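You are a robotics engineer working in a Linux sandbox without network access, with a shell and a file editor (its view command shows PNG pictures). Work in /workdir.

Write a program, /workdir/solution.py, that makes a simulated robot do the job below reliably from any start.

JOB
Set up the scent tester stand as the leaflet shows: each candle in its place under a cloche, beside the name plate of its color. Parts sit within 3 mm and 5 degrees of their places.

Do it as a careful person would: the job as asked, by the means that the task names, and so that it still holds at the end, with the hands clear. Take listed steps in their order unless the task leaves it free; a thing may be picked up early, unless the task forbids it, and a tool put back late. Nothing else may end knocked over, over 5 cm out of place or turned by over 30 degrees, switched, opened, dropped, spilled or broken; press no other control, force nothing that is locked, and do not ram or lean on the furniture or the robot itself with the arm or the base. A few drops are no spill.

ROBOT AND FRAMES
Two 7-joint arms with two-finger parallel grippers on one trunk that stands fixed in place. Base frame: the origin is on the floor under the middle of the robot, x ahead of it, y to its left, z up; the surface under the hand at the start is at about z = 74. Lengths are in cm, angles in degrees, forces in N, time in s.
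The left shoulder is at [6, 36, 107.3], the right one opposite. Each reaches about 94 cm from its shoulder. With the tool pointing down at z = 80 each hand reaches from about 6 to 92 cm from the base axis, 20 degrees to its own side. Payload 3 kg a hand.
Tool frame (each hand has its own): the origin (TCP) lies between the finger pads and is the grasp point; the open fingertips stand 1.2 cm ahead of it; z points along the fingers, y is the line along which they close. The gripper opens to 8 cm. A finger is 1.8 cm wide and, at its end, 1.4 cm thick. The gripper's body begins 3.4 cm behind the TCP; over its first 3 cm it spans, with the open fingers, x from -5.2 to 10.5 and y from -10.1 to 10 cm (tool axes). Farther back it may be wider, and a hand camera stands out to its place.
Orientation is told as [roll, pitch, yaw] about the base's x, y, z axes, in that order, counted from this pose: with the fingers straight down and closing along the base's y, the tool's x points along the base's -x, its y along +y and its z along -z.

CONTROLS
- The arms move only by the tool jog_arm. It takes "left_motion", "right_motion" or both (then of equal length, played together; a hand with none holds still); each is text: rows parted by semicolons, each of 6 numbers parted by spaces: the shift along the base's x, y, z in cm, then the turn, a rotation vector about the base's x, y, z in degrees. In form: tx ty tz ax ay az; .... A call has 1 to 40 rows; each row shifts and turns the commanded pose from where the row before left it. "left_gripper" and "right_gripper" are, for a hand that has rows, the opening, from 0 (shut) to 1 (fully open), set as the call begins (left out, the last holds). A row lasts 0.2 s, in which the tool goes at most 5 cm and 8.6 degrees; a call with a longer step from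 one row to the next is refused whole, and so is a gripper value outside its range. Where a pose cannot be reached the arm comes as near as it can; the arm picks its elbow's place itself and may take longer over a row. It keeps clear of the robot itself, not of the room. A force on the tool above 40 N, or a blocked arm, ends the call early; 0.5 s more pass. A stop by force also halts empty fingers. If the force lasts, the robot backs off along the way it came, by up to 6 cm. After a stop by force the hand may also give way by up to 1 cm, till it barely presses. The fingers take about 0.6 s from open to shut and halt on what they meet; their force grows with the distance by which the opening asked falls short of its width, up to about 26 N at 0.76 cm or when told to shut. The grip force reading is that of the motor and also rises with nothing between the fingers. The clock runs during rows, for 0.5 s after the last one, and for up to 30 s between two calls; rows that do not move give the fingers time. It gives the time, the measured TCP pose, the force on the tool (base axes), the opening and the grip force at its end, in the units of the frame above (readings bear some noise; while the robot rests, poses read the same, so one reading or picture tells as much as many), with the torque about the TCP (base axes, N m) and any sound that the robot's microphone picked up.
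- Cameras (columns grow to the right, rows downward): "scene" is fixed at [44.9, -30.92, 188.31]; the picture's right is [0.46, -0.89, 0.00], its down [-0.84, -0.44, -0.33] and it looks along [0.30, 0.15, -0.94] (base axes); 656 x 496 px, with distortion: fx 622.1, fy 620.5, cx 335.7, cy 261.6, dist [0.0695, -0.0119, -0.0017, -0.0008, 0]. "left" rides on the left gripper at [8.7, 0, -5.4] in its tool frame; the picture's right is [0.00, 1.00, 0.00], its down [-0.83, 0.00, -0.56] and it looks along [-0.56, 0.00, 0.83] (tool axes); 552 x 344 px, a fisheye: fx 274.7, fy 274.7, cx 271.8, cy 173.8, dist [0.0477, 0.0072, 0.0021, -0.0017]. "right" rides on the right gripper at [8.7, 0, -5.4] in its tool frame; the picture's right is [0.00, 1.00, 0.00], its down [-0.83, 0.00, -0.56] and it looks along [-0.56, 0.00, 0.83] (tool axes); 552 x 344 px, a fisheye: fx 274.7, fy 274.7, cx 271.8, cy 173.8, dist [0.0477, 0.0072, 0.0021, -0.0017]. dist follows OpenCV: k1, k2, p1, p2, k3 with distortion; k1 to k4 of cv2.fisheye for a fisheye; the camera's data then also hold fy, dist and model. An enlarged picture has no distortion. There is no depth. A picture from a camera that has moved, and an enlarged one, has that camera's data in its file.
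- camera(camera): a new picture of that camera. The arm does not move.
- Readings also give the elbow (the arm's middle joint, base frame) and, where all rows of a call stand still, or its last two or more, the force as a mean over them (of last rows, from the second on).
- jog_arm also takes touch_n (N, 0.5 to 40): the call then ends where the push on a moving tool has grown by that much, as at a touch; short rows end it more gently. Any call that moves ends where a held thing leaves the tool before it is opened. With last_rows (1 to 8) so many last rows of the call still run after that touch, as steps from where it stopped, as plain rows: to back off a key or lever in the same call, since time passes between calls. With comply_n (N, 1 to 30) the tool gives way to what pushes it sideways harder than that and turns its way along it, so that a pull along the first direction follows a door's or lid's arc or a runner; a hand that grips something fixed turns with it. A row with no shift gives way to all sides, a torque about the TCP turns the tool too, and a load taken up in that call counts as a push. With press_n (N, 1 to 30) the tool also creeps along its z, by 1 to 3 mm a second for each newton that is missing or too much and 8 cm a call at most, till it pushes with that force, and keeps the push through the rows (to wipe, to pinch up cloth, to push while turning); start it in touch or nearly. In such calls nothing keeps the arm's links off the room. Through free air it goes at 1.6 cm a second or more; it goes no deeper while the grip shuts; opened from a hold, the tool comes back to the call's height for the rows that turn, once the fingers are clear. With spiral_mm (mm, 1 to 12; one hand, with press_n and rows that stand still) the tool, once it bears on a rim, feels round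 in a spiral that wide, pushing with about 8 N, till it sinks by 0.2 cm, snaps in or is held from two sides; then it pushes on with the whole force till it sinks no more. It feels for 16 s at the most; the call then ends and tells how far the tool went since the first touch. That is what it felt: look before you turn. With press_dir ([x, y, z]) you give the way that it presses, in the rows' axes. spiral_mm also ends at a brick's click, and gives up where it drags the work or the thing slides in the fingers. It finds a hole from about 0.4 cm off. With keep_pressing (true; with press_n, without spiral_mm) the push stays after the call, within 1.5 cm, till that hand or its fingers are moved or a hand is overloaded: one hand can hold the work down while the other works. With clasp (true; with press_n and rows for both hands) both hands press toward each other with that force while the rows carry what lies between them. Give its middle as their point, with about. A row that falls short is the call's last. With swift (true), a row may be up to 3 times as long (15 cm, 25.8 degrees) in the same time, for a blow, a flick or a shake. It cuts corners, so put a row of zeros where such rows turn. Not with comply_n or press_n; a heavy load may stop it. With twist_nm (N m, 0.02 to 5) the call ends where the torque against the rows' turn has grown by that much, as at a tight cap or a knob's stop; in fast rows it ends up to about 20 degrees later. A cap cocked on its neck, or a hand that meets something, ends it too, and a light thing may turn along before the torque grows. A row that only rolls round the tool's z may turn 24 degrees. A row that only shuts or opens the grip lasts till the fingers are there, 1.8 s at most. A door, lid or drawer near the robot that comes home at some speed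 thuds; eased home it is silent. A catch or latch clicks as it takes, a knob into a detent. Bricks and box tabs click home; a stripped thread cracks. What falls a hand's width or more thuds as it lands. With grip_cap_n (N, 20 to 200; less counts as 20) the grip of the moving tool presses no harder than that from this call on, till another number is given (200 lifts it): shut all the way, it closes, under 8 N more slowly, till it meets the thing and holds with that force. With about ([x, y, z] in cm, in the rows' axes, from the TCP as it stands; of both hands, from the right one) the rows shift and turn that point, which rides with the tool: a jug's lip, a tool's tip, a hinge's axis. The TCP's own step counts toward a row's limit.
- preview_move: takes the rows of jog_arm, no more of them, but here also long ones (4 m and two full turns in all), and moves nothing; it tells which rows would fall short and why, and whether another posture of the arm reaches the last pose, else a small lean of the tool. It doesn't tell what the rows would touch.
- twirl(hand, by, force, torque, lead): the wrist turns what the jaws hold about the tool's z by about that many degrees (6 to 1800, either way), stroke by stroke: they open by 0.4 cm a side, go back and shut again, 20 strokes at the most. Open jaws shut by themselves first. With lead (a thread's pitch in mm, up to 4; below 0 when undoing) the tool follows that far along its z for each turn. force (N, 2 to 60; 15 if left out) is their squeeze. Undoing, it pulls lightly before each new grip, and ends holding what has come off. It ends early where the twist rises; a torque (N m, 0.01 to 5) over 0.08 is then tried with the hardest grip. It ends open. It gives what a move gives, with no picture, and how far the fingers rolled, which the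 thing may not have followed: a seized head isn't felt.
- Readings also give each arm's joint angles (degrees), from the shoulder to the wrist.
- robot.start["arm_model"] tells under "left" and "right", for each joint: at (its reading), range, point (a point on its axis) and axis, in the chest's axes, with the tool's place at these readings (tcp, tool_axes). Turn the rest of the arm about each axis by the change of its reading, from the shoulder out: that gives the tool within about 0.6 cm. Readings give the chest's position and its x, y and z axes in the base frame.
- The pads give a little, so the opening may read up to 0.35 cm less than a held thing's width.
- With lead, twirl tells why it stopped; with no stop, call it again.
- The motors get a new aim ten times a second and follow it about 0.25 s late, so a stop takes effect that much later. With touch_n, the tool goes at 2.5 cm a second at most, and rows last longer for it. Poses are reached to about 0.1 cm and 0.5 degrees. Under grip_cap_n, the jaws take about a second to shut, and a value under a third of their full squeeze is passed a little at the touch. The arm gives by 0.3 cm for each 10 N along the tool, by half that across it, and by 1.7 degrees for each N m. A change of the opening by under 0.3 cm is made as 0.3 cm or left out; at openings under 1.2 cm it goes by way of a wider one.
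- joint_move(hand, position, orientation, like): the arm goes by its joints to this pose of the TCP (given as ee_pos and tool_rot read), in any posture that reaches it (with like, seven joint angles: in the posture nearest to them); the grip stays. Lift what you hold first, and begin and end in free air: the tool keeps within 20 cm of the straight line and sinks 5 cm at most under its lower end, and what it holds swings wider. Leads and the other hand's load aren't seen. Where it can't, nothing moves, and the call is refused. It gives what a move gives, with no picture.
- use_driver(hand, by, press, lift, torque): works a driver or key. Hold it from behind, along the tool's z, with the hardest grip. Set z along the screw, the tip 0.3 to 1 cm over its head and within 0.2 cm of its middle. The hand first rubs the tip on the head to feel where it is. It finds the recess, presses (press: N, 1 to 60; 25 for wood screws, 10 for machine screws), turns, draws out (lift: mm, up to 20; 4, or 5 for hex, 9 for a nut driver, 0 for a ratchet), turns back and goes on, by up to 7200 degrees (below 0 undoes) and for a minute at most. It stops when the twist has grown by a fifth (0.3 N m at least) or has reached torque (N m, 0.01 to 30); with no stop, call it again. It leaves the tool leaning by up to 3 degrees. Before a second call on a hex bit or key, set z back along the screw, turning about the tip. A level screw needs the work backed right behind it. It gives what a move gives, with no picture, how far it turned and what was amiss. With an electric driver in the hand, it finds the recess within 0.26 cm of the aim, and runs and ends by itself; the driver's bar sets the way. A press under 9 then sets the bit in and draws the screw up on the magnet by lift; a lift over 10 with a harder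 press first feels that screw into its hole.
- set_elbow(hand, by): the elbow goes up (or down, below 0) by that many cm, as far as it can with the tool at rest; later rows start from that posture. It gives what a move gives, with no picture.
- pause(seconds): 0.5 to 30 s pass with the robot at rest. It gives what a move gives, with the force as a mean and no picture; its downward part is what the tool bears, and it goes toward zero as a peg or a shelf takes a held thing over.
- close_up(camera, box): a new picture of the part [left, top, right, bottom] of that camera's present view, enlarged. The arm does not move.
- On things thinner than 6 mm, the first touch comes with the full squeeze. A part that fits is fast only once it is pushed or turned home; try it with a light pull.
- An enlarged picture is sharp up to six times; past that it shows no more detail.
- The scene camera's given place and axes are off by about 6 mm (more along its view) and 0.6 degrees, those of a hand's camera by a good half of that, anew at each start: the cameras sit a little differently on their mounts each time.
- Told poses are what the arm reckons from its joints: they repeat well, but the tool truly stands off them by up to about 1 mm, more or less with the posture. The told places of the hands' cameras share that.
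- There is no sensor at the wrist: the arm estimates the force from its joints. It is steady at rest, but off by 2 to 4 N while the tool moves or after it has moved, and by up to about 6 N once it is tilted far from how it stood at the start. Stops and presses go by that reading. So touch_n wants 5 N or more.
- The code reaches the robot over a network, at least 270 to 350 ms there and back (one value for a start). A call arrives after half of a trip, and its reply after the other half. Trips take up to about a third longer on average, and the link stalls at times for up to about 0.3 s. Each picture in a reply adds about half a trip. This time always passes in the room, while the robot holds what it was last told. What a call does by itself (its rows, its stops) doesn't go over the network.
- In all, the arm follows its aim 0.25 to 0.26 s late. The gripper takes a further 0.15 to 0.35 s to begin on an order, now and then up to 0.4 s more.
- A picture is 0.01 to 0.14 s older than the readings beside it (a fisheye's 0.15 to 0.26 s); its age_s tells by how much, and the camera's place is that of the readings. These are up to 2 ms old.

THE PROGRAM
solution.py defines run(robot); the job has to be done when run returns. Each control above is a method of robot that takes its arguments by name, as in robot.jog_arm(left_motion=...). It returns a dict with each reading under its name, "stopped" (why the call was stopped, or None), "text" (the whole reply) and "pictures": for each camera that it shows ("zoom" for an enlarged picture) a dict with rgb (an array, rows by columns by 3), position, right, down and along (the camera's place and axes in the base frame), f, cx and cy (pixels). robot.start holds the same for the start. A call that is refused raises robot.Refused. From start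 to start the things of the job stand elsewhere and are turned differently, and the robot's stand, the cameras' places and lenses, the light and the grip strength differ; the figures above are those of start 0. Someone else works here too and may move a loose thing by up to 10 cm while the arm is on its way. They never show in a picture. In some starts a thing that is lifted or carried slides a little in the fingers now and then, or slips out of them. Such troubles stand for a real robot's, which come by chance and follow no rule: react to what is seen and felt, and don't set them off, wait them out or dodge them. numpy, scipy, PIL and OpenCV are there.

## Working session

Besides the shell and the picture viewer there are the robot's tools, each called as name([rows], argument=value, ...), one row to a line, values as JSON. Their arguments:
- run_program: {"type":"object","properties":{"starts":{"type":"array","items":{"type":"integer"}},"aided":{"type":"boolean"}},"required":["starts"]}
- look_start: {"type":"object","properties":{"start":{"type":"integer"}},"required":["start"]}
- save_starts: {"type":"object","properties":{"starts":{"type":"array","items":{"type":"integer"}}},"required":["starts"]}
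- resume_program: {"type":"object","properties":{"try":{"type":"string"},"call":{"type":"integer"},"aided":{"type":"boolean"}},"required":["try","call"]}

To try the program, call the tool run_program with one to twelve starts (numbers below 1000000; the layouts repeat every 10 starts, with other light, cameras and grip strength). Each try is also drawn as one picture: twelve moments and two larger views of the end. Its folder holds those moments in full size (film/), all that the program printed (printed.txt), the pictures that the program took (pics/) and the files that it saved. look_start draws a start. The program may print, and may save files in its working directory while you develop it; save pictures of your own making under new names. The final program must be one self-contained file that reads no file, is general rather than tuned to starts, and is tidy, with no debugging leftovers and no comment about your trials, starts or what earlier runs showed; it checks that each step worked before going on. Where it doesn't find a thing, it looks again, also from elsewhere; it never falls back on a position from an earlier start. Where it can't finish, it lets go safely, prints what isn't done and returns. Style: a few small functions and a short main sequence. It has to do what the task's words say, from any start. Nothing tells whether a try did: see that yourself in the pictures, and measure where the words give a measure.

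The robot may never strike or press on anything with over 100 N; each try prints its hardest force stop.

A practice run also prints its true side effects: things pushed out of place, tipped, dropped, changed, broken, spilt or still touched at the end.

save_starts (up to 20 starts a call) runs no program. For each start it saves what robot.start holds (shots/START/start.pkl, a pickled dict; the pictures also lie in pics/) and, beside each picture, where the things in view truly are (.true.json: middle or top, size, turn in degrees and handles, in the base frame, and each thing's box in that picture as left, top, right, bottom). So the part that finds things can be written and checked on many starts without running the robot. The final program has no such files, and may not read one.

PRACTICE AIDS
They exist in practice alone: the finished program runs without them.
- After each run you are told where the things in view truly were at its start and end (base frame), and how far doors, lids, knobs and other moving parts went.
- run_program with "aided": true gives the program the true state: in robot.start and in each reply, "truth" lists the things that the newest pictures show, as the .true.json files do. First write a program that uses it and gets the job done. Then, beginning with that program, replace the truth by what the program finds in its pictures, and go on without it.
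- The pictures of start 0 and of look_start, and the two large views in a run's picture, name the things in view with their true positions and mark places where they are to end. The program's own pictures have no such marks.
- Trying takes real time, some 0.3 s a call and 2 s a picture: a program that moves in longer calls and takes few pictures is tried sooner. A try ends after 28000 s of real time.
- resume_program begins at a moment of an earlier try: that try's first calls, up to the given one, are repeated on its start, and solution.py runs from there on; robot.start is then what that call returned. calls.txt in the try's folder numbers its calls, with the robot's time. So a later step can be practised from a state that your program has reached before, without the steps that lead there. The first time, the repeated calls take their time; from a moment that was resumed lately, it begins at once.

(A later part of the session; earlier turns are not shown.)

run_program(starts=[250,251,252,253,254,255,256,257,258,259,260,261], aided=true)

```text
start 250: the program ran to its end; ended at 1509 s after 518 calls; force stops 0; side effects: none; picture: runs/044_start250/film.png
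truly, at the start (base frame, cm): walnut stand base middle [71.8, -13.9, 74.8], turned -93.0 degrees; stepped side middle [75.4, -49.3, 83.5], turned -90.0 degrees; stepped side middle [75.4, -55.7, 83.5], turned -90.0 degrees; tester tier middle [78.2, 20.3, 74.6], turned -4.0 degrees; tester tier middle [82.9, 33.9, 74.6], turned 175.0 degrees; header board middle [90.9, -14.0, 76.9], turned -90.0 degrees; purple tester candle middle [75.0, 8.9, 75.2], turned -95.0 degrees; glass cloche middle [62.0, -33.4, 77.2], turned -96.0 degrees; purple name plate middle [79.3, 5.5, 76.6], turned -90.0 degrees; green tester candle middle [61.3, 12.1, 75.2], turned -40.0 degrees; glass cloche middle [58.4, -42.0, 77.2], turned -83.0 degrees; green name plate middle [84.5, 5.5, 76.6], turned -90.0 degrees; yellow tester candle middle [66.7, 4.9, 75.2], turned 14.0 degrees; glass cloche middle [80.8, -37.5, 77.2], turned -81.0 degrees; yellow name plate middle [79.3, 12.1, 76.6], turned -90.0 degrees; pink tester candle middle [60.7, 4.4, 75.2], turned 89.0 degrees
truly, at the end (base frame, cm): walnut stand base middle [66.6, -13.9, 74.8], turned -90.0 degrees; stepped side middle [68.9, -1.9, 83.5], turned -90.0 degrees; stepped side middle [68.7, -25.9, 83.5], turned -90.0 degrees; tester tier middle [63.8, -13.9, 79.1], turned -91.0 degrees; tester tier middle [70.4, -14.0, 83.9], turned 90.0 degrees; header board middle [75.3, -13.9, 91.7], turned -90.0 degrees; purple tester candle middle [63.9, -5.6, 80.3], turned -153.0 degrees; glass cloche middle [63.7, -22.2, 82.9], turned -82.0 degrees; purple name plate middle [63.8, -11.1, 80.9], turned -91.0 degrees; green tester candle middle [63.7, -22.3, 80.3], turned -58.0 degrees; glass cloche middle [70.5, -5.7, 87.7],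 turned -74.0 degrees; green name plate middle [63.7, -16.7, 80.9], turned -91.0 degrees; yellow tester candle middle [70.5, -5.7, 85.1], turned 46.0 degrees; glass cloche middle [70.4, -22.3, 87.7], turned -69.0 degrees; yellow name plate middle [70.5, -11.2, 85.7], turned -91.0 degrees; pink tester candle middle [70.4, -22.2, 85.1], turned 119.0 degrees
Trying again: the fingers missed the pink candle.
The stand is set up.
END worst [(0.16, 'tier', 0), (0.16, 'cloche', 0), (0.14, 'green tester', 0)] 15 tilt 0

start 251: the program ran to its end; ended at 1448 s after 514 calls; force stops 0; side effects: none; picture: runs/044_start251/film.png
truly, at the start (base frame, cm): walnut stand base middle [75.7, -10.0, 74.8], turned -89.0 degrees; stepped side middle [75.4, -44.3, 83.5], turned -90.0 degrees; stepped side middle [75.4, -50.7, 83.5], turned -90.0 degrees; tester tier middle [72.4, 25.2, 74.6], turned 2.0 degrees; tester tier middle [81.9, 43.3, 74.6], turned 32.0 degrees; header board middle [90.9, -9.0, 76.9], turned -90.0 degrees; purple tester candle middle [74.9, 17.2, 75.2], turned -79.0 degrees; glass cloche middle [59.2, -27.5, 77.2], turned 176.0 degrees; purple name plate middle [79.3, 10.5, 76.6], turned -90.0 degrees; green tester candle middle [69.0, 17.4, 75.2], turned -178.0 degrees; glass cloche middle [62.8, -35.5, 77.2], turned -49.0 degrees; green name plate middle [84.5, 10.5, 76.6], turned -90.0 degrees; yellow tester candle middle [71.1, 8.6, 75.2], turned -44.0 degrees; glass cloche middle [86.0, -30.6, 77.2], turned -108.0 degrees; yellow name plate middle [79.3, 17.1, 76.6], turned -90.0 degrees; pink tester candle middle [60.1, 7.6, 75.2], turned 98.0 degrees
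truly, at the end (base frame, cm): walnut stand base middle [66.8, -10.0, 74.8], turned -90.0 degrees; stepped side middle [68.9, 2.0, 83.5], turned -89.0 degrees; stepped side middle [69.1, -22.0, 83.5], turned -90.0 degrees; tester tier middle [64.1, -10.1, 79.1], turned -90.0 degrees; tester tier middle [70.8, -10.0, 83.9], turned -90.0 degrees; header board middle [75.5, -9.9, 91.7], turned -90.0 degrees; purple tester candle middle [64.1, -1.8, 80.3], turned -86.0 degrees; glass cloche middle [64.2, -18.3, 82.9], turned 176.0 degrees; purple name plate middle [64.1, -7.2, 80.9], turned -90.0 degrees; green tester candle middle [64.2, -18.3, 80.3], turned -135.0 degrees; glass cloche middle [64.0, -1.7, 82.9], turned -18.0 degrees; green name plate middle [64.1, -12.9, 80.9], turned -90.0 degrees; yellow tester candle middle [70.7, -1.8, 85.1], turned 2.0 degrees; glass cloche middle [70.8, -18.4, 87.7], turned -138.0 degrees; yellow name plate middle [70.7, -7.2, 85.7], turned -90.0 degrees; pink tester candle middle [70.8, -18.4, 85.1], turned -172.0 degrees
Trying again: the tier is not in the fingers.
The stand is set up.
END worst [(0.21, 'cloche', 0), (0.2, 'green tester', 0), (0.14, 'tier', 0)] 15 tilt 0

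start 252: the program ran to its end; ended at 1410 s after 505 calls; force stops 0; side effects: none; picture: runs/044_start252/film.png
truly, at the start (base frame, cm): walnut stand base middle [75.5, -9.4, 74.8], turned -85.0 degrees; stepped side middle [75.4, -44.3, 83.5], turned -90.0 degrees; stepped side middle [75.4, -50.7, 83.5], turned -90.0 degrees; tester tier middle [76.5, 25.4, 74.6], turned 3.0 degrees; tester tier middle [75.3, 40.9, 74.6], turned 29.0 degrees; header board middle [90.9, -9.0, 76.9], turned -90.0 degrees; purple tester candle middle [73.4, 15.4, 75.2], turned -103.0 degrees; glass cloche middle [59.0, -25.2, 77.2], turned 2.0 degrees; purple name plate middle [79.3, 10.5, 76.6], turned -90.0 degrees; green tester candle middle [62.7, 14.9, 75.2], turned -103.0 degrees; glass cloche middle [61.7, -37.4, 77.2], turned 156.0 degrees; green name plate middle [84.5, 10.5, 76.6], turned -90.0 degrees; yellow tester candle middle [72.1, 9.4, 75.2], turned 7.0 degrees; glass cloche middle [86.5, -28.9, 77.2], turned -87.0 degrees; yellow name plate middle [79.3, 17.1, 76.6], turned -90.0 degrees; pink tester candle middle [56.5, 7.8, 75.2], turned 91.0 degrees
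truly, at the end (base frame, cm): walnut stand base middle [66.5, -9.4, 74.8], turned -90.0 degrees; stepped side middle [68.7, 2.6, 83.5], turned -90.0 degrees; stepped side middle [68.8, -21.4, 83.5], turned -90.0 degrees; tester tier middle [63.8, -9.4, 79.1], turned -90.0 degrees; tester tier middle [70.5, -9.3, 83.9], turned -90.0 degrees; header board middle [75.3, -9.4, 91.7], turned -90.0 degrees; purple tester candle middle [63.8, -1.2, 80.3], turned -85.0 degrees; glass cloche middle [63.7, -17.8, 82.9], turned -25.0 degrees; purple name plate middle [63.8, -6.6, 80.9], turned -90.0 degrees; green tester candle middle [63.8, -17.7, 80.3], turned -120.0 degrees; glass cloche middle [70.5, -17.6, 87.7], turned 171.0 degrees; green name plate middle [63.8, -12.2, 80.9], turned -91.0 degrees; yellow tester candle middle [70.5, -1.0, 85.1], turned 53.0 degrees; glass cloche middle [63.8, -1.1, 82.9], turned -101.0 degrees; yellow name plate middle [70.5, -6.6, 85.7], turned -91.0 degrees; pink tester candle middle [70.5, -17.6, 85.1], turned -179.0 degrees
The stand is set up.
END worst [(0.14, 'purple tester', 0), (0.14, 'cloche', 0), (0.13, 'yellow tester', 0)] 15 tilt 0

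start 253: the program ran to its end; ended at 1509 s after 520 calls; force stops 0; side effects: none; picture: runs/044_start253/film.png
truly, at the start (base frame, cm): walnut stand base middle [72.8, -15.5, 74.8], turned -90.0 degrees; stepped side middle [75.4, -49.3, 83.5], turned -90.0 degrees; stepped side middle [75.4, -55.7, 83.5], turned -90.0 degrees; tester tier middle [77.4, 21.6, 74.6], turned 1.0 degrees; tester tier middle [78.0, 37.5, 74.6], turned 9.0 degrees; header board middle [90.9, -14.0, 76.9], turned -90.0 degrees; purple tester candle middle [74.3, 11.8, 75.2], turned -135.0 degrees; glass cloche middle [66.1, -34.3, 77.2], turned 90.0 degrees; purple name plate middle [79.3, 5.5, 76.6], turned -90.0 degrees; green tester candle middle [60.8, 9.0, 75.2], turned -2.0 degrees; glass cloche middle [61.5, -45.0, 77.2], turned 96.0 degrees; green name plate middle [84.5, 5.5, 76.6], turned -90.0 degrees; yellow tester candle middle [71.2, 2.6, 75.2], turned -112.0 degrees; glass cloche middle [83.1, -35.6, 77.2], turned -99.0 degrees; yellow name plate middle [79.3, 12.1, 76.6], turned -90.0 degrees; pink tester candle middle [60.4, 2.3, 75.2], turned 175.0 degrees
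truly, at the end (base frame, cm): walnut stand base middle [66.7, -15.6, 74.8], turned -92.0 degrees; stepped side middle [69.3, -3.7, 83.5], turned -92.0 degrees; stepped side middle [68.6, -27.7, 83.5], turned -92.0 degrees; tester tier middle [64.0, -15.5, 79.1], turned -92.0 degrees; tester tier middle [70.6, -15.7, 83.9], turned -92.0 degrees; header board middle [75.4, -15.9, 91.7], turned -92.0 degrees; purple tester candle middle [64.3, -7.2, 80.3], turned -156.0 degrees; glass cloche middle [63.8, -23.7, 82.9], turned 73.0 degrees; purple name plate middle [64.1, -12.7, 80.9], turned -92.0 degrees; green tester candle middle [63.7, -23.7, 80.3], turned -22.0 degrees; glass cloche middle [70.9, -7.4, 87.7], turned 119.0 degrees; green name plate middle [63.9, -18.3, 80.9], turned -92.0 degrees; yellow tester candle middle [70.9, -7.5, 85.1], turned -67.0 degrees; glass cloche middle [70.3, -24.0, 87.7], turned -88.0 degrees; yellow name plate middle [70.7, -12.9, 85.7], turned -92.0 degrees; pink tester candle middle [70.3, -24.0, 85.1], turned -97.0 degrees
Trying again: the left hand was stopped on its way.
The stand is set up.
END worst [(0.22, 'cloche', 0), (0.13, 'green tester', 0), (0.12, 'stepped', 0)] 15 tilt 0

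start 254: the program ran to its end; ended at 1471 s after 484 calls; force stops 0; side effects: none; picture: runs/044_start254/film.png
truly, at the start (base frame, cm): walnut stand base middle [74.7, -14.0, 74.8], turned -90.0 degrees; stepped side middle [75.4, -49.3, 83.5], turned -90.0 degrees; stepped side middle [75.4, -55.7, 83.5], turned -90.0 degrees; tester tier middle [76.3, 22.3, 74.6], turned 4.0 degrees; tester tier middle [70.9, 32.8, 74.6], turned -3.0 degrees; header board middle [90.9, -14.0, 76.9], turned -90.0 degrees; purple tester candle middle [71.9, 13.0, 75.2], turned -96.0 degrees; glass cloche middle [64.1, -35.6, 77.2], turned -95.0 degrees; purple name plate middle [79.3, 5.5, 76.6], turned -90.0 degrees; green tester candle middle [62.5, 12.2, 75.2], turned -55.0 degrees; glass cloche middle [62.5, -43.3, 77.2], turned -19.0 degrees; green name plate middle [84.5, 5.5, 76.6], turned -90.0 degrees; yellow tester candle middle [69.4, 4.5, 75.2], turned -74.0 degrees; glass cloche middle [74.3, -33.3, 77.2], turned -88.0 degrees; yellow name plate middle [79.3, 12.1, 76.6], turned -90.0 degrees; pink tester candle middle [60.9, 4.5, 75.2], turned -161.0 degrees
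truly, at the end (base frame, cm): walnut stand base middle [66.9, -14.2, 74.8], turned -91.0 degrees; stepped side middle [69.2, -2.2, 83.5], turned -90.0 degrees; stepped side middle [68.9, -26.2, 83.5], turned -91.0 degrees; tester tier middle [64.1, -14.1, 79.1], turned -91.0 degrees; tester tier middle [70.7, -14.2, 83.9], turned -91.0 degrees; header board middle [75.6, -14.2, 91.7], turned -91.0 degrees; purple tester candle middle [71.9, 13.0, 75.2], turned -96.0 degrees; glass cloche middle [64.1, -35.6, 77.2], turned -95.0 degrees; purple name plate middle [79.3, 5.5, 76.6], turned -90.0 degrees; green tester candle middle [62.5, 12.2, 75.2], turned -55.0 degrees; glass cloche middle [62.5, -43.3, 77.2], turned -19.0 degrees; green name plate middle [87.0, 6.5, 75.0], turned -92.0 degrees; yellow tester candle middle [69.4, 4.5, 75.2], turned -74.0 degrees; glass cloche middle [74.3, -33.3, 77.2], turned -88.0 degrees; yellow name plate middle [79.3, 12.1, 76.6], turned -90.0 degrees; pink tester candle middle [60.9, 4.5, 75.2], turned -161.0 degrees
Trying again: the green plate is not in the fingers.
Trying again: the green plate is not in the fingers.
Trying again: there was no room to take the green plate.
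Trying again: there was no room to take the green plate.
Trying again: there was no room to take the green plate.
Trying again: there was no room to take the green plate.
Trying again: there was no room to take the green plate.
Trying again: there was no room to take the green plate.
Trying again: there was no room to take the green plate.
The stand is not finished, as the green plate could not be moved. Not in place: green candle, purple candle, pink candle, yellow candle, green plate, purple plate, pink plate, yellow plate, cup, cloche, cloche, cloche, cloche.
END worst [(35.05, 'green tester', 0), (33.34, 'green name', 66), (30.43, 'pink tester', 0)] 15 tilt 66

start 255: the program ran to its end; ended at 1382 s after 507 calls; force stops 0; side effects: none; picture: runs/044_start255/film.png
truly, at the start (base frame, cm): walnut stand base middle [74.7, -9.0, 74.8], turned -90.0 degrees; stepped side middle [75.4, -44.3, 83.5], turned -90.0 degrees; stepped side middle [75.4, -50.7, 83.5], turned -90.0 degrees; tester tier middle [76.9, 25.6, 74.6], turned 4.0 degrees; tester tier middle [73.1, 40.1, 74.6], turned -171.0 degrees; header board middle [90.9, -9.0, 76.9], turned -90.0 degrees; purple tester candle middle [72.3, 16.6, 75.2], turned -81.0 degrees; glass cloche middle [64.0, -28.8, 77.2], turned -178.0 degrees; purple name plate middle [79.3, 10.5, 76.6], turned -90.0 degrees; green tester candle middle [61.5, 17.3, 75.2], turned -78.0 degrees; glass cloche middle [61.0, -41.0, 77.2], turned 119.0 degrees; green name plate middle [84.5, 10.5, 76.6], turned -90.0 degrees; yellow tester candle middle [70.9, 8.6, 75.2], turned -88.0 degrees; glass cloche middle [73.1, -28.0, 77.2], turned 40.0 degrees; yellow name plate middle [79.3, 17.1, 76.6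], turned -90.0 degrees; pink tester candle middle [62.9, 10.2, 75.2], turned -36.0 degrees
truly, at the end (base frame, cm): walnut stand base middle [66.7, -9.2, 74.8], turned -90.0 degrees; stepped side middle [68.9, 2.7, 83.5], turned -90.0 degrees; stepped side middle [68.9, -21.3, 83.5], turned -90.0 degrees; tester tier middle [63.9, -9.3, 79.1], turned -90.0 degrees; tester tier middle [70.6, -9.3, 83.9], turned 90.0 degrees; header board middle [75.3, -9.2, 91.7], turned -90.0 degrees; purple tester candle middle [63.9, -1.0, 80.3], turned -93.0 degrees; glass cloche middle [63.9, -17.6, 82.9], turned -159.0 degrees; purple name plate middle [63.9, -6.5, 80.9], turned -90.0 degrees; green tester candle middle [63.9, -17.6, 80.3], turned -97.0 degrees; glass cloche middle [70.6, -17.6, 87.7], turned 134.0 degrees; green name plate middle [63.9, -12.1, 80.9], turned -90.0 degrees; yellow tester candle middle [70.6, -1.0, 85.1], turned -43.0 degrees; glass cloche middle [63.8, -1.0, 82.9], turned -5.0 degrees; yellow name plate middle [70.6, -6.6, 85.7], turned -90.0 degrees; pink tester candle middle [70.6, -17.6, 85.1], turned 23.0 degrees
The stand is set up.
END worst [(0.2, 'yellow name', 0), (0.2, 'header', 0), (0.15, 'cloche', 0)] 15 tilt 0

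start 256: the program ran to its end; ended at 1556 s after 568 calls; force stops 0; side effects: none; picture: runs/044_start256/film.png
truly, at the start (base frame, cm): walnut stand base middle [74.7, -9.0, 74.8], turned -90.0 degrees; stepped side middle [75.4, -44.3, 83.5], turned -90.0 degrees; stepped side middle [75.4, -50.7, 83.5], turned -90.0 degrees; tester tier middle [81.1, 28.5, 74.6], turned -2.0 degrees; tester tier middle [82.2, 44.5, 74.6], turned 153.0 degrees; header board middle [90.9, -9.0, 76.9], turned -90.0 degrees; purple tester candle middle [70.7, 17.4, 75.2], turned 72.0 degrees; glass cloche middle [59.1, -23.8, 77.2], turned -102.0 degrees; purple name plate middle [79.3, 10.5, 76.6], turned -90.0 degrees; green tester candle middle [61.3, 19.2, 75.2], turned -44.0 degrees; glass cloche middle [66.9, -35.4, 77.2], turned -83.0 degrees; green name plate middle [84.5, 10.5, 76.6], turned -90.0 degrees; yellow tester candle middle [65.4, 8.9, 75.2], turned 177.0 degrees; glass cloche middle [78.2, -27.5, 77.2], turned 176.0 degrees; yellow name plate middle [79.3, 17.1, 76.6], turned -90.0 degrees; pink tester candle middle [59.4, 1.1, 75.2], turned 32.0 degrees
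truly, at the end (base frame, cm): walnut stand base middle [66.7, -9.0, 74.8], turned -91.0 degrees; stepped side middle [69.1, 2.9, 83.5], turned -91.0 degrees; stepped side middle [68.7, -21.1, 83.5], turned -91.0 degrees; tester tier middle [63.9, -8.9, 79.1], turned -91.0 degrees; tester tier middle [70.5, -9.2, 83.9], turned 89.0 degrees; header board middle [75.4, -9.2, 91.7], turned -91.0 degrees; purple tester candle middle [64.2, -0.7, 80.3], turned 53.0 degrees; glass cloche middle [64.2, -0.6, 82.9], turned -85.0 degrees; purple name plate middle [64.0, -6.1, 80.9], turned -91.0 degrees; green tester candle middle [63.8, -17.2, 80.3], turned -61.0 degrees; glass cloche middle [70.4, -17.5, 87.7], turned -65.0 degrees; green name plate middle [63.9, -11.7, 80.9], turned -91.0 degrees; yellow tester candle middle [70.7, -0.8, 85.1], turned -154.0 degrees; glass cloche middle [63.8, -17.2, 82.9], turned -151.0 degrees; yellow name plate middle [70.6, -6.3, 85.7], turned -92.0 degrees; pink tester candle middle [70.3, -17.5, 85.1], turned 35.0 degrees
Trying again: the left hand was stopped on its way.
The stand is set up.
END worst [(0.22, 'pink tester', 0), (0.18, 'tier', 0), (0.17, 'cloche', 0)] 15 tilt 0

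start 257: the program ran to its end; ended at 1382 s after 499 calls; force stops 0; side effects: none; picture: runs/044_start257/film.png
truly, at the start (base frame, cm): walnut stand base middle [74.7, -19.0, 74.8], turned -90.0 degrees; stepped side middle [75.4, -54.3, 83.5], turned -90.0 degrees; stepped side middle [75.4, -60.7, 83.5], turned -90.0 degrees; tester tier middle [74.4, 15.2, 74.6], turned 0.0 degrees; tester tier middle [74.6, 32.4, 74.6], turned -146.0 degrees; header board middle [90.9, -19.0, 76.9], turned -90.0 degrees; purple tester candle middle [64.8, 8.3, 75.2], turned -91.0 degrees; glass cloche middle [60.0, -38.5, 77.2], turned 99.0 degrees; purple name plate middle [79.3, 0.5, 76.6], turned -90.0 degrees; green tester candle middle [59.3, 6.4, 75.2], turned 176.0 degrees; glass cloche middle [59.9, -48.6, 77.2], turned -177.0 degrees; green name plate middle [84.5, 0.5, 76.6], turned -90.0 degrees; yellow tester candle middle [74.5, 3.7, 75.2], turned -107.0 degrees; glass cloche middle [81.7, -38.1, 77.2], turned -95.0 degrees; yellow name plate middle [79.3, 7.1, 76.6], turned -90.0 degrees; pink tester candle middle [62.2, -0.6, 75.2], turned -39.0 degrees
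truly, at the end (base frame, cm): walnut stand base middle [66.8, -19.1, 74.8], turned -91.0 degrees; stepped side middle [69.3, -7.2, 83.5], turned -91.0 degrees; stepped side middle [68.7, -31.2, 83.5], turned -91.0 degrees; tester tier middle [64.0, -19.1, 79.1], turned -91.0 degrees; tester tier middle [70.7, -19.1, 83.9], turned 88.0 degrees; header board middle [75.5, -19.4, 91.7], turned -91.0 degrees; purple tester candle middle [64.3, -10.8, 80.3], turned -88.0 degrees; glass cloche middle [63.9, -27.3, 82.9], turned 105.0 degrees; purple name plate middle [64.1, -16.3, 80.9], turned -91.0 degrees; green tester candle middle [63.9, -27.3, 80.3], turned 156.0 degrees; glass cloche middle [71.0, -10.9, 87.7], turned -154.0 degrees; green name plate middle [64.0, -21.9, 80.9], turned -92.0 degrees; yellow tester candle middle [71.0, -10.9, 85.1], turned -108.0 degrees; glass cloche middle [64.3, -10.7, 82.9], turned -75.0 degrees; yellow name plate middle [70.8, -16.4, 85.7], turned -92.0 degrees; pink tester candle middle [70.5, -27.5, 85.1], turned 34.0 degrees
The stand is set up.
END worst [(0.18, 'header', 0), (0.17, 'cloche', 0), (0.16, 'purple tester', 0)] 15 tilt 0

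start 258: the program ran to its end; ended at 1581 s after 551 calls; force stops 1, the hardest at 40 N; side effects: none; picture: runs/044_start258/film.png
truly, at the start (base frame, cm): walnut stand base middle [70.2, -17.6, 74.8], turned 174.0 degrees; stepped side middle [75.4, -54.3, 83.5], turned -90.0 degrees; stepped side middle [75.4, -60.7, 83.5], turned -90.0 degrees; tester tier middle [74.7, 16.3, 74.6], turned 1.0 degrees; tester tier middle [83.4, 29.9, 74.6], turned -171.0 degrees; header board middle [90.9, -19.0, 76.9], turned -90.0 degrees; purple tester candle middle [73.0, 8.3, 75.2], turned -179.0 degrees; glass cloche middle [62.3, -39.9, 77.2], turned 6.0 degrees; purple name plate middle [79.3, 0.5, 76.6], turned -90.0 degrees; green tester candle middle [65.5, 3.2, 75.2], turned -115.0 degrees; glass cloche middle [61.4, -55.8, 77.2], turned 116.0 degrees; green name plate middle [84.5, 0.5, 76.6], turned -90.0 degrees; yellow tester candle middle [72.3, -0.2, 75.2], turned -95.0 degrees; glass cloche middle [81.5, -37.2, 77.2], turned -87.0 degrees; yellow name plate middle [79.3, 7.1, 76.6], turned -90.0 degrees; pink tester candle middle [59.0, 1.0, 75.2], turned -104.0 degrees
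truly, at the end (base frame, cm): walnut stand base middle [66.7, -22.2, 74.8], turned -91.0 degrees; stepped side middle [69.1, -10.2, 83.5], turned -91.0 degrees; stepped side middle [68.7, -34.2, 83.5], turned -91.0 degrees; tester tier middle [63.9, -22.2, 79.1], turned -91.0 degrees; tester tier middle [70.7, -22.3, 83.9], turned 89.0 degrees; header board middle [75.4, -22.3, 91.7], turned -91.0 degrees; purple tester candle middle [64.1, -13.9, 80.3], turned 168.0 degrees; glass cloche middle [70.5, -30.6, 87.7], turned 9.0 degrees; purple name plate middle [64.0, -19.4, 80.9], turned -91.0 degrees; green tester candle middle [63.9, -30.4, 80.3], turned -119.0 degrees; glass cloche middle [70.9, -13.8, 87.7], turned 139.0 degrees; green name plate middle [63.9, -25.0, 80.9], turned -91.0 degrees; glass cloche middle [63.8, -30.4, 82.9], turned -97.0 degrees; yellow name plate middle [70.7, -19.5, 85.7], turned -90.0 degrees; pink tester candle middle [70.6, -30.5, 85.1], turned -74.0 degrees; glass cloche middle [64.0, -13.8, 82.9], turned -165.0 degrees
Trying again: the fingers missed the base's well.
The stand is set up.
END worst [(0.22, 'cloche', 0), (0.15, 'green tester', 0), (0.14, 'pink tester', 0)] 15 tilt 0

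start 259: the program ran to its end; ended at 1419 s after 511 calls; force stops 0; side effects: bar cloche on the floor; picture: runs/044_start259/film.png
truly, at the start (base frame, cm): walnut stand base middle [75.6, -14.5, 74.8], turned -88.0 degrees; stepped side middle [75.4, -49.3, 83.5], turned -90.0 degrees; stepped side middle [75.4, -55.7, 83.5], turned -90.0 degrees; tester tier middle [74.4, 20.2, 74.6], turned 0.0 degrees; tester tier middle [73.4, 32.6, 74.6], turned -175.0 degrees; header board middle [90.9, -14.0, 76.9], turned -90.0 degrees; purple tester candle middle [66.8, 12.5, 75.2], turned -75.0 degrees; glass cloche middle [59.5, -30.0, 77.2], turned 178.0 degrees; purple name plate middle [79.3, 5.5, 76.6], turned -90.0 degrees; green tester candle middle [60.5, 13.0, 75.2], turned -163.0 degrees; glass cloche middle [61.6, -38.9, 77.2], turned 79.0 degrees; green name plate middle [84.5, 5.5, 76.6], turned -90.0 degrees; yellow tester candle middle [65.0, 6.2, 75.2], turned -101.0 degrees; glass cloche middle [75.1, -34.6, 77.2], turned -75.0 degrees; yellow name plate middle [79.3, 12.1, 76.6], turned -90.0 degrees; pink tester candle middle [71.3, 6.0, 75.2], turned -67.0 degrees
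truly, at the end (base frame, cm): walnut stand base middle [66.9, -14.5, 74.8], turned -91.0 degrees; stepped side middle [69.2, -2.5, 83.5], turned -91.0 degrees; stepped side middle [68.9, -26.5, 83.5], turned -91.0 degrees; tester tier middle [64.0, -14.5, 79.1], turned -91.0 degrees; tester tier middle [70.8, -14.6, 83.9], turned 89.0 degrees; header board middle [75.5, -14.6, 91.7], turned -91.0 degrees; purple tester candle middle [64.1, -6.3, 80.3], turned -93.0 degrees; glass cloche middle [70.9, -6.3, 87.7], turned -174.0 degrees; purple name plate middle [64.0, -11.8, 80.9], turned -91.0 degrees; green tester candle middle [63.9, -22.9, 80.3], turned 177.0 degrees; glass cloche middle [28.1, 20.6, 2.0], turned -153.0 degrees; green name plate middle [64.0, -17.3, 80.9], turned -91.0 degrees; yellow tester candle middle [70.9, -6.3, 85.1], turned -73.0 degrees; glass cloche middle [63.9, -22.8, 82.9], turned -136.0 degrees; yellow name plate middle [70.8, -11.8, 85.7], turned -91.0 degrees; pink tester candle middle [70.6, -22.9, 85.1], turned 23.0 degrees
The stand is set up.
END worst [(92.6, 'cloche', 118), (0.21, 'purple tester', 0), (0.21, 'purple name', 0)] 15 tilt 118

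start 260: the program ran to its end; ended at 1390 s after 495 calls; force stops 0; side effects: none; picture: runs/044_start260/film.png
truly, at the start (base frame, cm): walnut stand base middle [71.8, -13.9, 74.8], turned -93.0 degrees; stepped side middle [75.4, -49.3, 83.5], turned -90.0 degrees; stepped side middle [75.4, -55.7, 83.5], turned -90.0 degrees; tester tier middle [78.2, 20.3, 74.6], turned -4.0 degrees; tester tier middle [82.9, 33.9, 74.6], turned 175.0 degrees; header board middle [90.9, -14.0, 76.9], turned -90.0 degrees; purple tester candle middle [75.0, 8.9, 75.2], turned -95.0 degrees; glass cloche middle [62.0, -33.4, 77.2], turned -96.0 degrees; purple name plate middle [79.3, 5.5, 76.6], turned -90.0 degrees; green tester candle middle [61.3, 12.1, 75.2], turned -40.0 degrees; glass cloche middle [58.4, -42.0, 77.2], turned -83.0 degrees; green name plate middle [84.5, 5.5, 76.6], turned -90.0 degrees; yellow tester candle middle [66.7, 4.9, 75.2], turned 14.0 degrees; glass cloche middle [80.8, -37.5, 77.2], turned -81.0 degrees; yellow name plate middle [79.3, 12.1, 76.6], turned -90.0 degrees; pink tester candle middle [60.7, 4.4, 75.2], turned 89.0 degrees
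truly, at the end (base frame, cm): walnut stand base middle [66.7, -14.0, 74.8], turned -92.0 degrees; stepped side middle [69.3, -2.1, 83.5], turned -91.0 degrees; stepped side middle [68.6, -26.1, 83.5], turned -91.0 degrees; tester tier middle [64.0, -14.0, 79.1], turned -92.0 degrees; tester tier middle [70.6, -14.1, 83.9], turned 88.0 degrees; header board middle [75.4, -14.2, 91.7], turned -91.0 degrees; purple tester candle middle [64.3, -5.7, 80.3], turned -153.0 degrees; glass cloche middle [64.3, -5.6, 82.9], turned -97.0 degrees; purple name plate middle [64.1, -11.2, 80.9], turned -92.0 degrees; green tester candle middle [63.8, -22.3, 80.3], turned -62.0 degrees; glass cloche middle [70.9, -5.9, 87.7], turned -74.0 degrees; green name plate middle [64.1, -16.8, 80.9], turned -92.0 degrees; yellow tester candle middle [70.9, -5.8, 85.1], turned 43.0 degrees; glass cloche middle [70.4, -22.4, 87.7], turned -67.0 degrees; yellow name plate middle [70.7, -11.4, 85.7], turned -92.0 degrees; pink tester candle middle [70.3, -22.4, 85.1], turned 163.0 degrees
The stand is set up.
END worst [(0.31, 'green name', 7), (0.21, 'green tester', 0), (0.14, 'tier', 0)] 15 tilt 7

start 261: the program ran to its end; ended at 882 s after 312 calls; force stops 0; side effects: none; picture: runs/044_start261/film.png
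truly, at the start (base frame, cm): walnut stand base middle [75.7, -10.0, 74.8], turned -89.0 degrees; stepped side middle [75.4, -44.3, 83.5], turned -90.0 degrees; stepped side middle [75.4, -50.7, 83.5], turned -90.0 degrees; tester tier middle [72.4, 25.2, 74.6], turned 2.0 degrees; tester tier middle [81.9, 43.3, 74.6], turned 32.0 degrees; header board middle [90.9, -9.0, 76.9], turned -90.0 degrees; purple tester candle middle [74.9, 17.1, 75.2], turned -79.0 degrees; glass cloche middle [59.2, -27.6, 77.2], turned 176.0 degrees; purple name plate middle [79.3, 10.5, 76.6], turned -90.0 degrees; green tester candle middle [69.0, 17.4, 75.2], turned -178.0 degrees; glass cloche middle [62.8, -35.5, 77.2], turned -49.0 degrees; green name plate middle [84.5, 10.5, 76.6], turned -90.0 degrees; yellow tester candle middle [71.1, 8.6, 75.2], turned -44.0 degrees; glass cloche middle [85.9, -30.6, 77.2], turned -108.0 degrees; yellow name plate middle [79.3, 17.1, 76.6], turned -90.0 degrees; pink tester candle middle [60.1, 7.6, 75.2], turned 98.0 degrees
truly, at the end (base frame, cm): walnut stand base middle [66.7, -9.9, 74.8], turned -89.0 degrees; stepped side middle [68.7, 2.1, 83.5], turned -89.0 degrees; stepped side middle [69.1, -21.9, 83.5], turned -89.0 degrees; tester tier middle [63.9, -9.9, 79.1], turned -89.0 degrees; tester tier middle [70.6, -9.8, 83.9], turned -89.0 degrees; header board middle [75.4, -9.7, 91.7], turned -89.0 degrees; purple tester candle middle [74.9, 17.1, 75.2], turned -79.0 degrees; glass cloche middle [59.2, -27.6, 77.2], turned 176.0 degrees; purple name plate middle [63.9, -7.1, 80.9], turned -89.0 degrees; green tester candle middle [69.0, 17.4, 75.2], turned -178.0 degrees; glass cloche middle [62.8, -35.5, 77.2], turned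 -49.0 degrees; green name plate middle [64.0, -12.7, 80.9], turned -90.0 degrees; yellow tester candle middle [71.1, 8.6, 75.2], turned -44.0 degrees; glass cloche middle [85.9, -30.6, 77.2], turned -108.0 degrees; yellow name plate middle [70.4, 5.4, 78.1], turned -96.0 degrees; pink tester candle middle [60.1, 7.6, 75.2], turned 98.0 degrees
Trying again: the left hand was stopped on its way.
The stand is not finished, as the yellow plate is not to be seen in a state in which it can be taken. Not in place: green candle, purple candle, pink candle, yellow candle, yellow plate, cup, cloche, cloche, cloche, cloche.
END worst [(36.35, 'green tester', 0), (29.56, 'pink tester', 0), (22.4, 'purple tester', 0)] 15 tilt 56
```

```bash
cd /workdir
f(){ grep -v "^     #\|^      err\|refit\|  view " | cut -c1-${1:-200}; }
echo 259; grep "^add cloche" runs/044_start259/log.txt | cut -c1-150; awk '/install cloche/{f=1} /install cup/{f=0} f' runs/044_start259/log.txt | f | grep -n "=== \|plan\|STOP\|SOUND\|measure\|jog" | cut -c1-215 | sed 's/moved \[[^]]*\]//' | head -60
```

```text
259
add cloche [ 59.55 -30.    73.99   0.03   0.01 -90.47] [0.49, 0.5] nv=16 dT=[ 0.05 -0.    0.04] dyaw=0.0 tilt=0
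add cloche [ 61.76 -38.82  73.95   0.05   0.05 -90.56] [0.5, 0.51] nv=16 dT=[ 0.15  0.07 -0.  ] dyaw=0.0 tilt=0
add cloche [ 75.1  -34.71  73.98   0.01   0.05 -91.01] [0.51, 0.47] nv=16 dT=[ 0.   -0.12  0.03] dyaw=0.0 tilt=0
add cloche [ 73.38 -42.9   73.99  -0.02   0.02 -89.23] [0.47, 0.16] nv=16 dT=[-1.72 -8.3   0.04] dyaw=0.0 tilt=0
1:=== step 16 install cloche call 387 t=1084 cpu=232
2:plan cloche ->[ 63.86 -22.83  79.87] right cost 1.70 (0.0, 1.54, 0.0, 0.0, 4.9, 0.0, 0.0) tool0 [ 75.1  -34.72  80.08   0.01  -0.05  73.99] tool1 [ 63.83 -22.83  85.97  -0.09  -0.31  14.39] 0.2s
3:    #392 jog r [75.23, -34.48, 80.03] F [1.1, 1.2, 0.8] gap 2.35 0.0
4:    #393 jog r [75.22, -34.47, 80.03] F [1.2, 1.1, 1.1] gap 1.46 17.4
5:  #395 f155 measure cloche at [ 75.08 -34.79  78.16  -0.45   0.22  74.33]  sh 0.76 gap 1.46 dT=[-0.14 -0.07  0.11] dyaw=0.0 tilt=0
7:  #399 f156 measure cloche at [ 63.94 -22.91  84.83   0.07   0.22  14.66]  sh 0.74 0.67 0.77 gap 1.46 dT=[-0.04 -0.01  0.08] dyaw=0.0 tilt=1
8:    #400 jog r [64.12, -22.85, 88.72] F [0.9, 1.5, 1.1] gap 1.46 17.2
9:  #402 f157 measure cloche at [ 63.94 -22.86  82.74   0.79  -0.17  14.  ]  sh 0.74 0.66 0.79 gap 1.46 dT=[ 0.04 -0.11 -0.01] dyaw=0.0 tilt=1
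10:    #404 jog r [64.11, -22.7, 85.7] F [2.2, 1.6, 6.0] gap 1.46 17.4
11:  #406 f158 measure cloche at [ 63.96 -22.81  79.74  -0.4   -0.78  14.28]  sh 0.66 0.75 0.77 gap 1.46 dT=[ 0.01  0.   -0.01] dyaw=0.0 tilt=0
12:  #410 f159 measure cloche at [ 63.95 -22.82  79.75   0.37   0.15 -90.55]  sh 0.67 0.67 0.65 gap 2.35 dT=[ 0.03 -0.02  0.1 ] dyaw=0.0 tilt=0
13:=== step 17 install cloche call 410 t=1146 cpu=235
14:plan cloche ->[64.12 -6.29 79.73] right cost 1.47 (0.0, 1.54, 0.0, 0.0, 4.9, 0.0, 0.0) tool0 [ 61.75 -38.83  80.05   0.05  -0.05  -0.56] tool1 [64.07 -6.3  85.83 -0.16 -0.42 29.16] 0.2s
16:    #418 jog r [61.62, -38.82, 80.05] F [1.1, 1.4, 1.7] gap 2.35 0.1
17:    #419 jog r [61.62, -38.81, 80.05] F [1.1, 1.8, 1.9] gap 1.46 17.6
18:  #421 f163 measure cloche at [ 61.55 -38.88  78.12  -1.15   0.48  -0.13]  sh 0.73 gap 1.46 dT=[-0.12 -0.01  0.07] dyaw=0.0 tilt=0
20:  #425 f164 measure cloche at [64.13 -6.28 84.61  0.29  0.06 28.77]  sh 0.69 0.58 0.71 gap 1.46 dT=[ 0.04  0.   -0.04] dyaw=0.0 tilt=1
21:    #426 jog r [64.01, -6.33, 88.78] F [-0.2, 1.7, 1.8] gap 1.46 17.5
22:  #428 f165 measure cloche at [64.16 -6.25 82.71  1.23 -0.91 26.67]  sh 0.72 0.59 0.71 gap 1.46 dT=[ 0.05 -0.03 -0.04] dyaw=0.0 tilt=2
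23:    #430 jog r [64.04, -6.14, 85.77] F [0.2, 0.2, 6.6] gap 1.46 17.3
24:  #432 f166 measure cloche at [64.12 -6.22 79.54 -0.21 -0.64 26.25]  sh 0.75 0.69 0.70 gap 1.46 dT=[-0.01 -0.03 -0.21] dyaw=0.0 tilt=1
25:  #436 f167 measure cloche at [ 64.15  -6.19  79.76   0.5    0.02 -90.99]  sh 0.67 0.64 0.66 gap 2.35 dT=[0.02 0.01 0.11] dyaw=0.0 tilt=0
26:=== step 18 install cloche call 436 t=1213 cpu=240
27:plan cloche ->[ 70.65 -23.09  84.51] right cost 1.58 (0.0, 1.54, 0.0, 0.0, 4.9, 0.0, 0.0) tool0 [ 73.38 -42.9   80.09   0.02   0.02   0.77] tool1 [ 70.62 -23.08  90.61  -0.13  -0.23  14.03] 0.1s
28:    #441 jog r [73.29, -42.78, 80.14] F [0.7, 1.3, 0.7] gap 2.35 0.1
29:    #442 jog r [73.29, -42.78, 80.13] F [0.7, 1.3, 0.7] gap 1.46 17.0
30:  #444 f170 measure cloche at [ 73.33 -42.85  77.72  -1.03  -0.82   1.62]  sh 0.69 gap 1.46
32:  #448 f171 measure cloche at [ 70.71 -23.2   89.65  -1.08  -0.35  13.95]  sh 0.70 0.48 0.77 gap 1.46 dT=[ 6.78 -0.34 10.  ] dyaw=0.0 tilt=0
33:    #449 jog r [70.62, -22.98, 93.72] F [-0.3, 1.7, 0.0] gap 1.46 16.9
34:  #451 f172 measure cloche at [ 70.66 -22.86  87.67   1.9    0.03  11.3 ]  sh 0.74 0.54 0.77 gap 1.46 dT=[ 6.78 -0.17  8.02] dyaw=0.0 tilt=0
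35:    #453 jog r [70.53, -22.86, 90.6] F [-0.5, 1.2, 1.8] gap 1.46 17.3
36:   #453 STOP stopped in row 25 (right hand): the force on the tool changed by as much as was asked; the [70.53, -22.86, 90.6] [-0.5, 1.2, 1.8]
37:  #455 f173 measure cloche at [ 70.68 -22.94  84.27  -0.56  -0.5   10.85]  sh 0.78 0.61 0.72 gap 1.46 dT=[ 6.74 -0.11  4.62] dyaw=0.0 tilt=0
38:  #459 f174 measure cloche at [ 70.72 -22.88  84.53   0.37   0.14 -91.31]  sh 0.71 0.49 0.65 gap 2.35 dT=[ 6.8  -0.09  4.88] dyaw=0.0 tilt=0
39:=== step 19 install cloche call 459 t=1275 cpu=245
40:plan cloche ->[70.9  -6.36 84.55] right cost 1.64 (0.0, 1.54, 0.0, 0.0, 4.9, 0.0, 0.0) tool0 [ 59.   -48.55  80.07   0.     0.   -15.  ] tool1 [70.86 -6.38 90.65  0.15 -0.42 -0.96] 0.1s
41:    #464 jog r [59.01, -48.69, 80.08] F [-0.5, 0.6, -0.1] gap 2.35 0.0
42:    #465 jog r [59.01, -48.69, 80.06] F [-0.2, 0.7, -0.4] gap 1.46 17.6
43:  #467 f176 measure cloche at [ 59.08 -48.75  77.72  -0.66  -0.95 -14.63]  sh 0.67 gap 1.46 dT=[-0.07  0.   -0.23] dyaw=0.0 tilt=0
45:  #471 f177 measure cloche at [70.87 -6.3  89.93  0.77  0.06 -0.8 ]  sh 0.75 0.61 0.78 gap 1.46 dT=[-0.03 -0.04  0.08] dyaw=0.0 tilt=1
46:    #472 jog r [70.83, -6.33, 93.53] F [0.1, 0.8, 2.0] gap 1.46 18.0
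47:  #474 f178 measure cloche at [70.82 -6.36 87.51  0.2   0.09  7.82]  sh 0.70 0.54 0.75 gap 1.46 dT=[ 0.02 -0.07  0.06] dyaw=0.0 tilt=0
48:    #476 jog r [70.92, -6.33, 90.57] F [-0.3, -0.4, 7.4] gap 1.46 17.9
49:  #478 f179 measure cloche at [70.96 -6.36 84.23 -0.59 -0.47  7.96]  sh 0.79 0.48 0.68 gap 1.46 dT=[ 0.03 -0.03 -0.32] dyaw=0.0 tilt=0
50:   #479 SOUND ['heard: thud']
51:  #482 f180 measure cloche at [ 70.99  -6.34  84.57   0.45   0.14 -90.66]  sh 0.69 0.49 0.64 gap 2.35 dT=[ 0.06 -0.05  0.12] dyaw=0.0 tilt=0
```

```bash
cd /workdir; f(){ grep -v "^     #\|^      err\|  view " | cut -c1-${1:-200}; }
echo 254; awk '/install green plate/{f=1} f' runs/044_start254/log.txt | f | grep -v "refit .*candle\|refit tier" | head -32; echo 261;  awk '/install yellow plate/{f=1} f' runs/044_start261/log.txt | f | head -20
```

```text
254
=== step 8 install green plate call 189 t=557 cpu=177
plan green plate ->[ 64.1  -16.91  78.83] left cost 5.79 (90.0, 4.4, 0.0, 0.0, 1.8, 2.7, 0.0) tool0 [ 84.44   5.3   77.79   0.   -25.02   0.7 ] tool1 [ 64.09 -16.92  82.1    0.27 -25.2   -0.52] 0.0s
  #192 f92 refit green plate at [ 84.75   5.45  74.52   0.02   0.   -90.07] moved [ 0.31  0.15 -0.77] sh 0.70 dT=[ 0.25 -0.05 -0.08] dyaw=-0.1 tilt=0
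    #194 jog l [84.78, 5.43, 77.81] F [4.2, 2.1, 1.3] gap 5.14 0.2
    #195 jog l [84.75, 5.4, 77.71] F [3.6, 2.3, 0.5] gap 4.41 20.1
   #196 STOP stopped in row 10 (left hand): the held thing left the tool; the commanded pose is now the [84.77, 5.5, 81.75] [2.0, -1.0, -2.7]
Trying again: the green plate is not in the fingers.
  #214 FOUND green plate [ 86.34   5.18  74.69  27.24  -2.95 -92.34] [0.53, 0.43, 0.57, 0.46, 0.53, 0.52, 0.45, 0.59, 0.58, 0.55, 0.54, 0.54, 0.45, 0.58, 0.54, 0.52, 0.59, 0.56, 0.62] dT=[ 0.93 -0.19 
plan green plate ->[ 64.1  -16.91  78.83] left cost 6.06 (0.0, 0.3, 0.0, 0.0, 2.5, 3.75, 0.0) tool0 [ 84.66   5.42  77.98  27.21  -3.07 -91.62] tool1 [ 64.09 -16.93  82.53   0.2    0.27 -90.46] 0.0s
  #217 f113 refit green plate at [ 86.4    5.04  74.69  27.23  -2.95 -92.55] moved [ 0.06 -0.14 -0.21] sh 0.36 dT=[ 0.99 -0.33 -0.13] dyaw=-2.6 tilt=0
    #219 jog l [84.68, 5.35, 77.96] F [2.3, -0.1, 1.3] gap 2.03 0.1
    #220 jog l [84.25, 5.27, 77.93] F [-10.9, 2.1, 3.6] gap 0.94 19.8
   #221 STOP stopped in row 6 (left hand): the held thing left the tool; the commanded pose is now the  [84.66, 5.35, 80.24] [1.1, 1.7, -0.8]
Trying again: the green plate is not in the fingers.
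  #239 UNWIND left [37.1, -4.4, -56.8, 120.0, -4.2, 62.6, -17.8] -> [8.2, -2.9, -28.5, 120.1, -1.7, 62.5, -19.7]
  #260 FOUND green plate [ 85.39   6.3   73.63 -17.61  -7.83 -94.55] [0.41, 0.43, 0.59, 0.49, 0.36, 0.34, 0.51, 0.36, 0.41, 0.34, 0.41, 0.43, 0.31, 0.22, 0.31, 0.58, 0.56, 0.59] dT=[-0.99  0.01  0.52]
Trying again: there was no room to take the green plate.
  #296 FOUND green plate [ 85.37   6.34  73.63 -17.61  -7.83 -94.93] [0.41, 0.47, 0.44, 0.42, 0.5, 0.48, 0.35, 0.35, 0.49, 0.34, 0.4, 0.4, 0.44, 0.43, 0.49, 0.44, 0.41, 0.38, 0.47, 0.36, 0.39, 0.37, 0
Trying again: there was no room to take the green plate.
  #332 FOUND green plate [ 85.36   6.36  73.63 -17.61  -7.83 -95.48] [0.42, 0.43, 0.44, 0.43, 0.5, 0.46, 0.34, 0.36, 0.52, 0.35, 0.4, 0.4, 0.45, 0.44, 0.5, 0.44, 0.4, 0.37, 0.45, 0.37, 0.37, 0.34, 0.4
Trying again: there was no room to take the green plate.
  #350 UNWIND left [32.2, -3.9, -52.1, 119.9, -3.2, 62.9, -18.1] -> [18.4, -3.3, -38.6, 120.3, -2.4, 62.2, -18.9]
  #371 FOUND green plate [ 85.36   6.33  73.62 -17.61  -7.83 -95.26] [0.42, 0.45, 0.41, 0.41, 0.55, 0.45, 0.33, 0.33, 0.49, 0.36, 0.39, 0.4, 0.51, 0.42, 0.5, 0.43, 0.42, 0.37, 0.47, 0.34, 0.37, 0.35, 
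Trying again: there was no room to take the green plate.
  #407 FOUND green plate [ 85.01   6.6   73.15 -69.26  -1.64 -93.12] [0.4, 0.39, 0.43, 0.46, 0.48, 0.47, 0.36, 0.35, 0.49, 0.34, 0.39, 0.4, 0.5, 0.44, 0.5, 0.44, 0.42, 0.36, 0.46, 0.35, 0.38, 0.36, 0.
plan push []
Trying again: there was no room to take the green plate.
  #425 UNWIND left [47.6, -6.4, -66.6, 120.1, -6.6, 62.5, -15.6] -> [14.4, -3.3, -34.7, 120.5, -2.1, 62.0, -19.1]
  #446 FOUND green plate [ 84.96   6.47  73.25 -69.23  -1.36 -92.75] [0.55, 0.38, 0.44, 0.55, 0.44, 0.46, 0.33, 0.33, 0.51, 0.34, 0.41, 0.4, 0.45, 0.42, 0.5, 0.42, 0.41, 0.34, 0.8, 0.36, 0.38, 0.35, 0
plan push []
Trying again: there was no room to take the green plate.
  #482 FOUND green plate [ 84.84   6.44  73.48 -70.33  -0.31 -92.24] [0.54, 0.44, 0.44, 0.53, 0.53, 0.46, 0.33, 0.36, 0.51, 0.34, 0.41, 0.42, 0.5, 0.43, 0.49, 0.43, 0.42, 0.36, 0.46, 0.36, 0.4, 0.37, 
261
=== step 11 install yellow plate call 262 t=738 cpu=186
plan yellow plate ->[70.55 -7.   83.65] left cost 9.17 (90.0, 4.4, 0.0, 0.0, 3.45, 7.0, 0.7) tool0 [79.32 17.17 79.25  0.01 -9.99  0.34] tool1 [70.55 -7.01 88.44  0.11 -9.98  0.78] 0.1s
  #265 f114 refit yellow plate at [ 79.32  17.14  74.46  -0.02   0.01 -89.92] moved [ 0.01 -0.04 -0.26] sh 0.64 dT=[ 0.02  0.04 -0.14] dyaw=0.1 tilt=0
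  #265 f115 refit purple candle at [ 74.85  17.18  73.87   0.04   0.03 -90.33] moved [-0.08 -0.   -0.01] sh 0.60 dT=[-0.05  0.07 -0.13] dyaw=0.0 tilt=0
    #267 jog l [79.34, 17.15, 79.21] F [-0.3, -0.9, 0.8] gap 5.2 0.1
    #268 jog l [79.35, 17.15, 79.21] F [-0.3, -0.8, 0.5] gap 4.3 20.5
  #270 f116 measure yellow plate at [ 79.31  17.12  78.65  -0.08  -0.08 -89.86] moved [-0.02 -0.04  0.2   0.11  0.08 -0.02] sh 0.73 gap 4.3 dT=[0.02 0.03 0.05] dyaw=0.1 tilt=0
   way yellow plate foot z [ 5  5  8 13 13 14 15 15 13] 0.6s
   #271 STOP stopped in row 19 (left hand): the held thing left the tool; the commanded pose is now the [70.52, 0.2, 93.17] [0.1, -0.7, -0.3]
Trying again: the left hand was stopped on its way.
  #274 UNWIND left [34.6, -4.3, -54.4, 120.1, -3.9, 62.6, -18.0] -> [9.2, -2.9, -29.6, 120.1, -1.6, 62.5, -19.7]
The stand is not finished, as the yellow plate is not to be seen in a state in which it can be taken. Not in place: green candle, purple candle, pink candle, yellow candle, yellow plate, cup, cloche, 
END worst [(36.35, 'green tester', 0), (29.56, 'pink tester', 0), (22.4, 'purple tester', 0)] 15 tilt 56
checkpoints [35, 59, 73, 95, 118, 142, 166, 189, 216, 239, 262] cpu=209
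```

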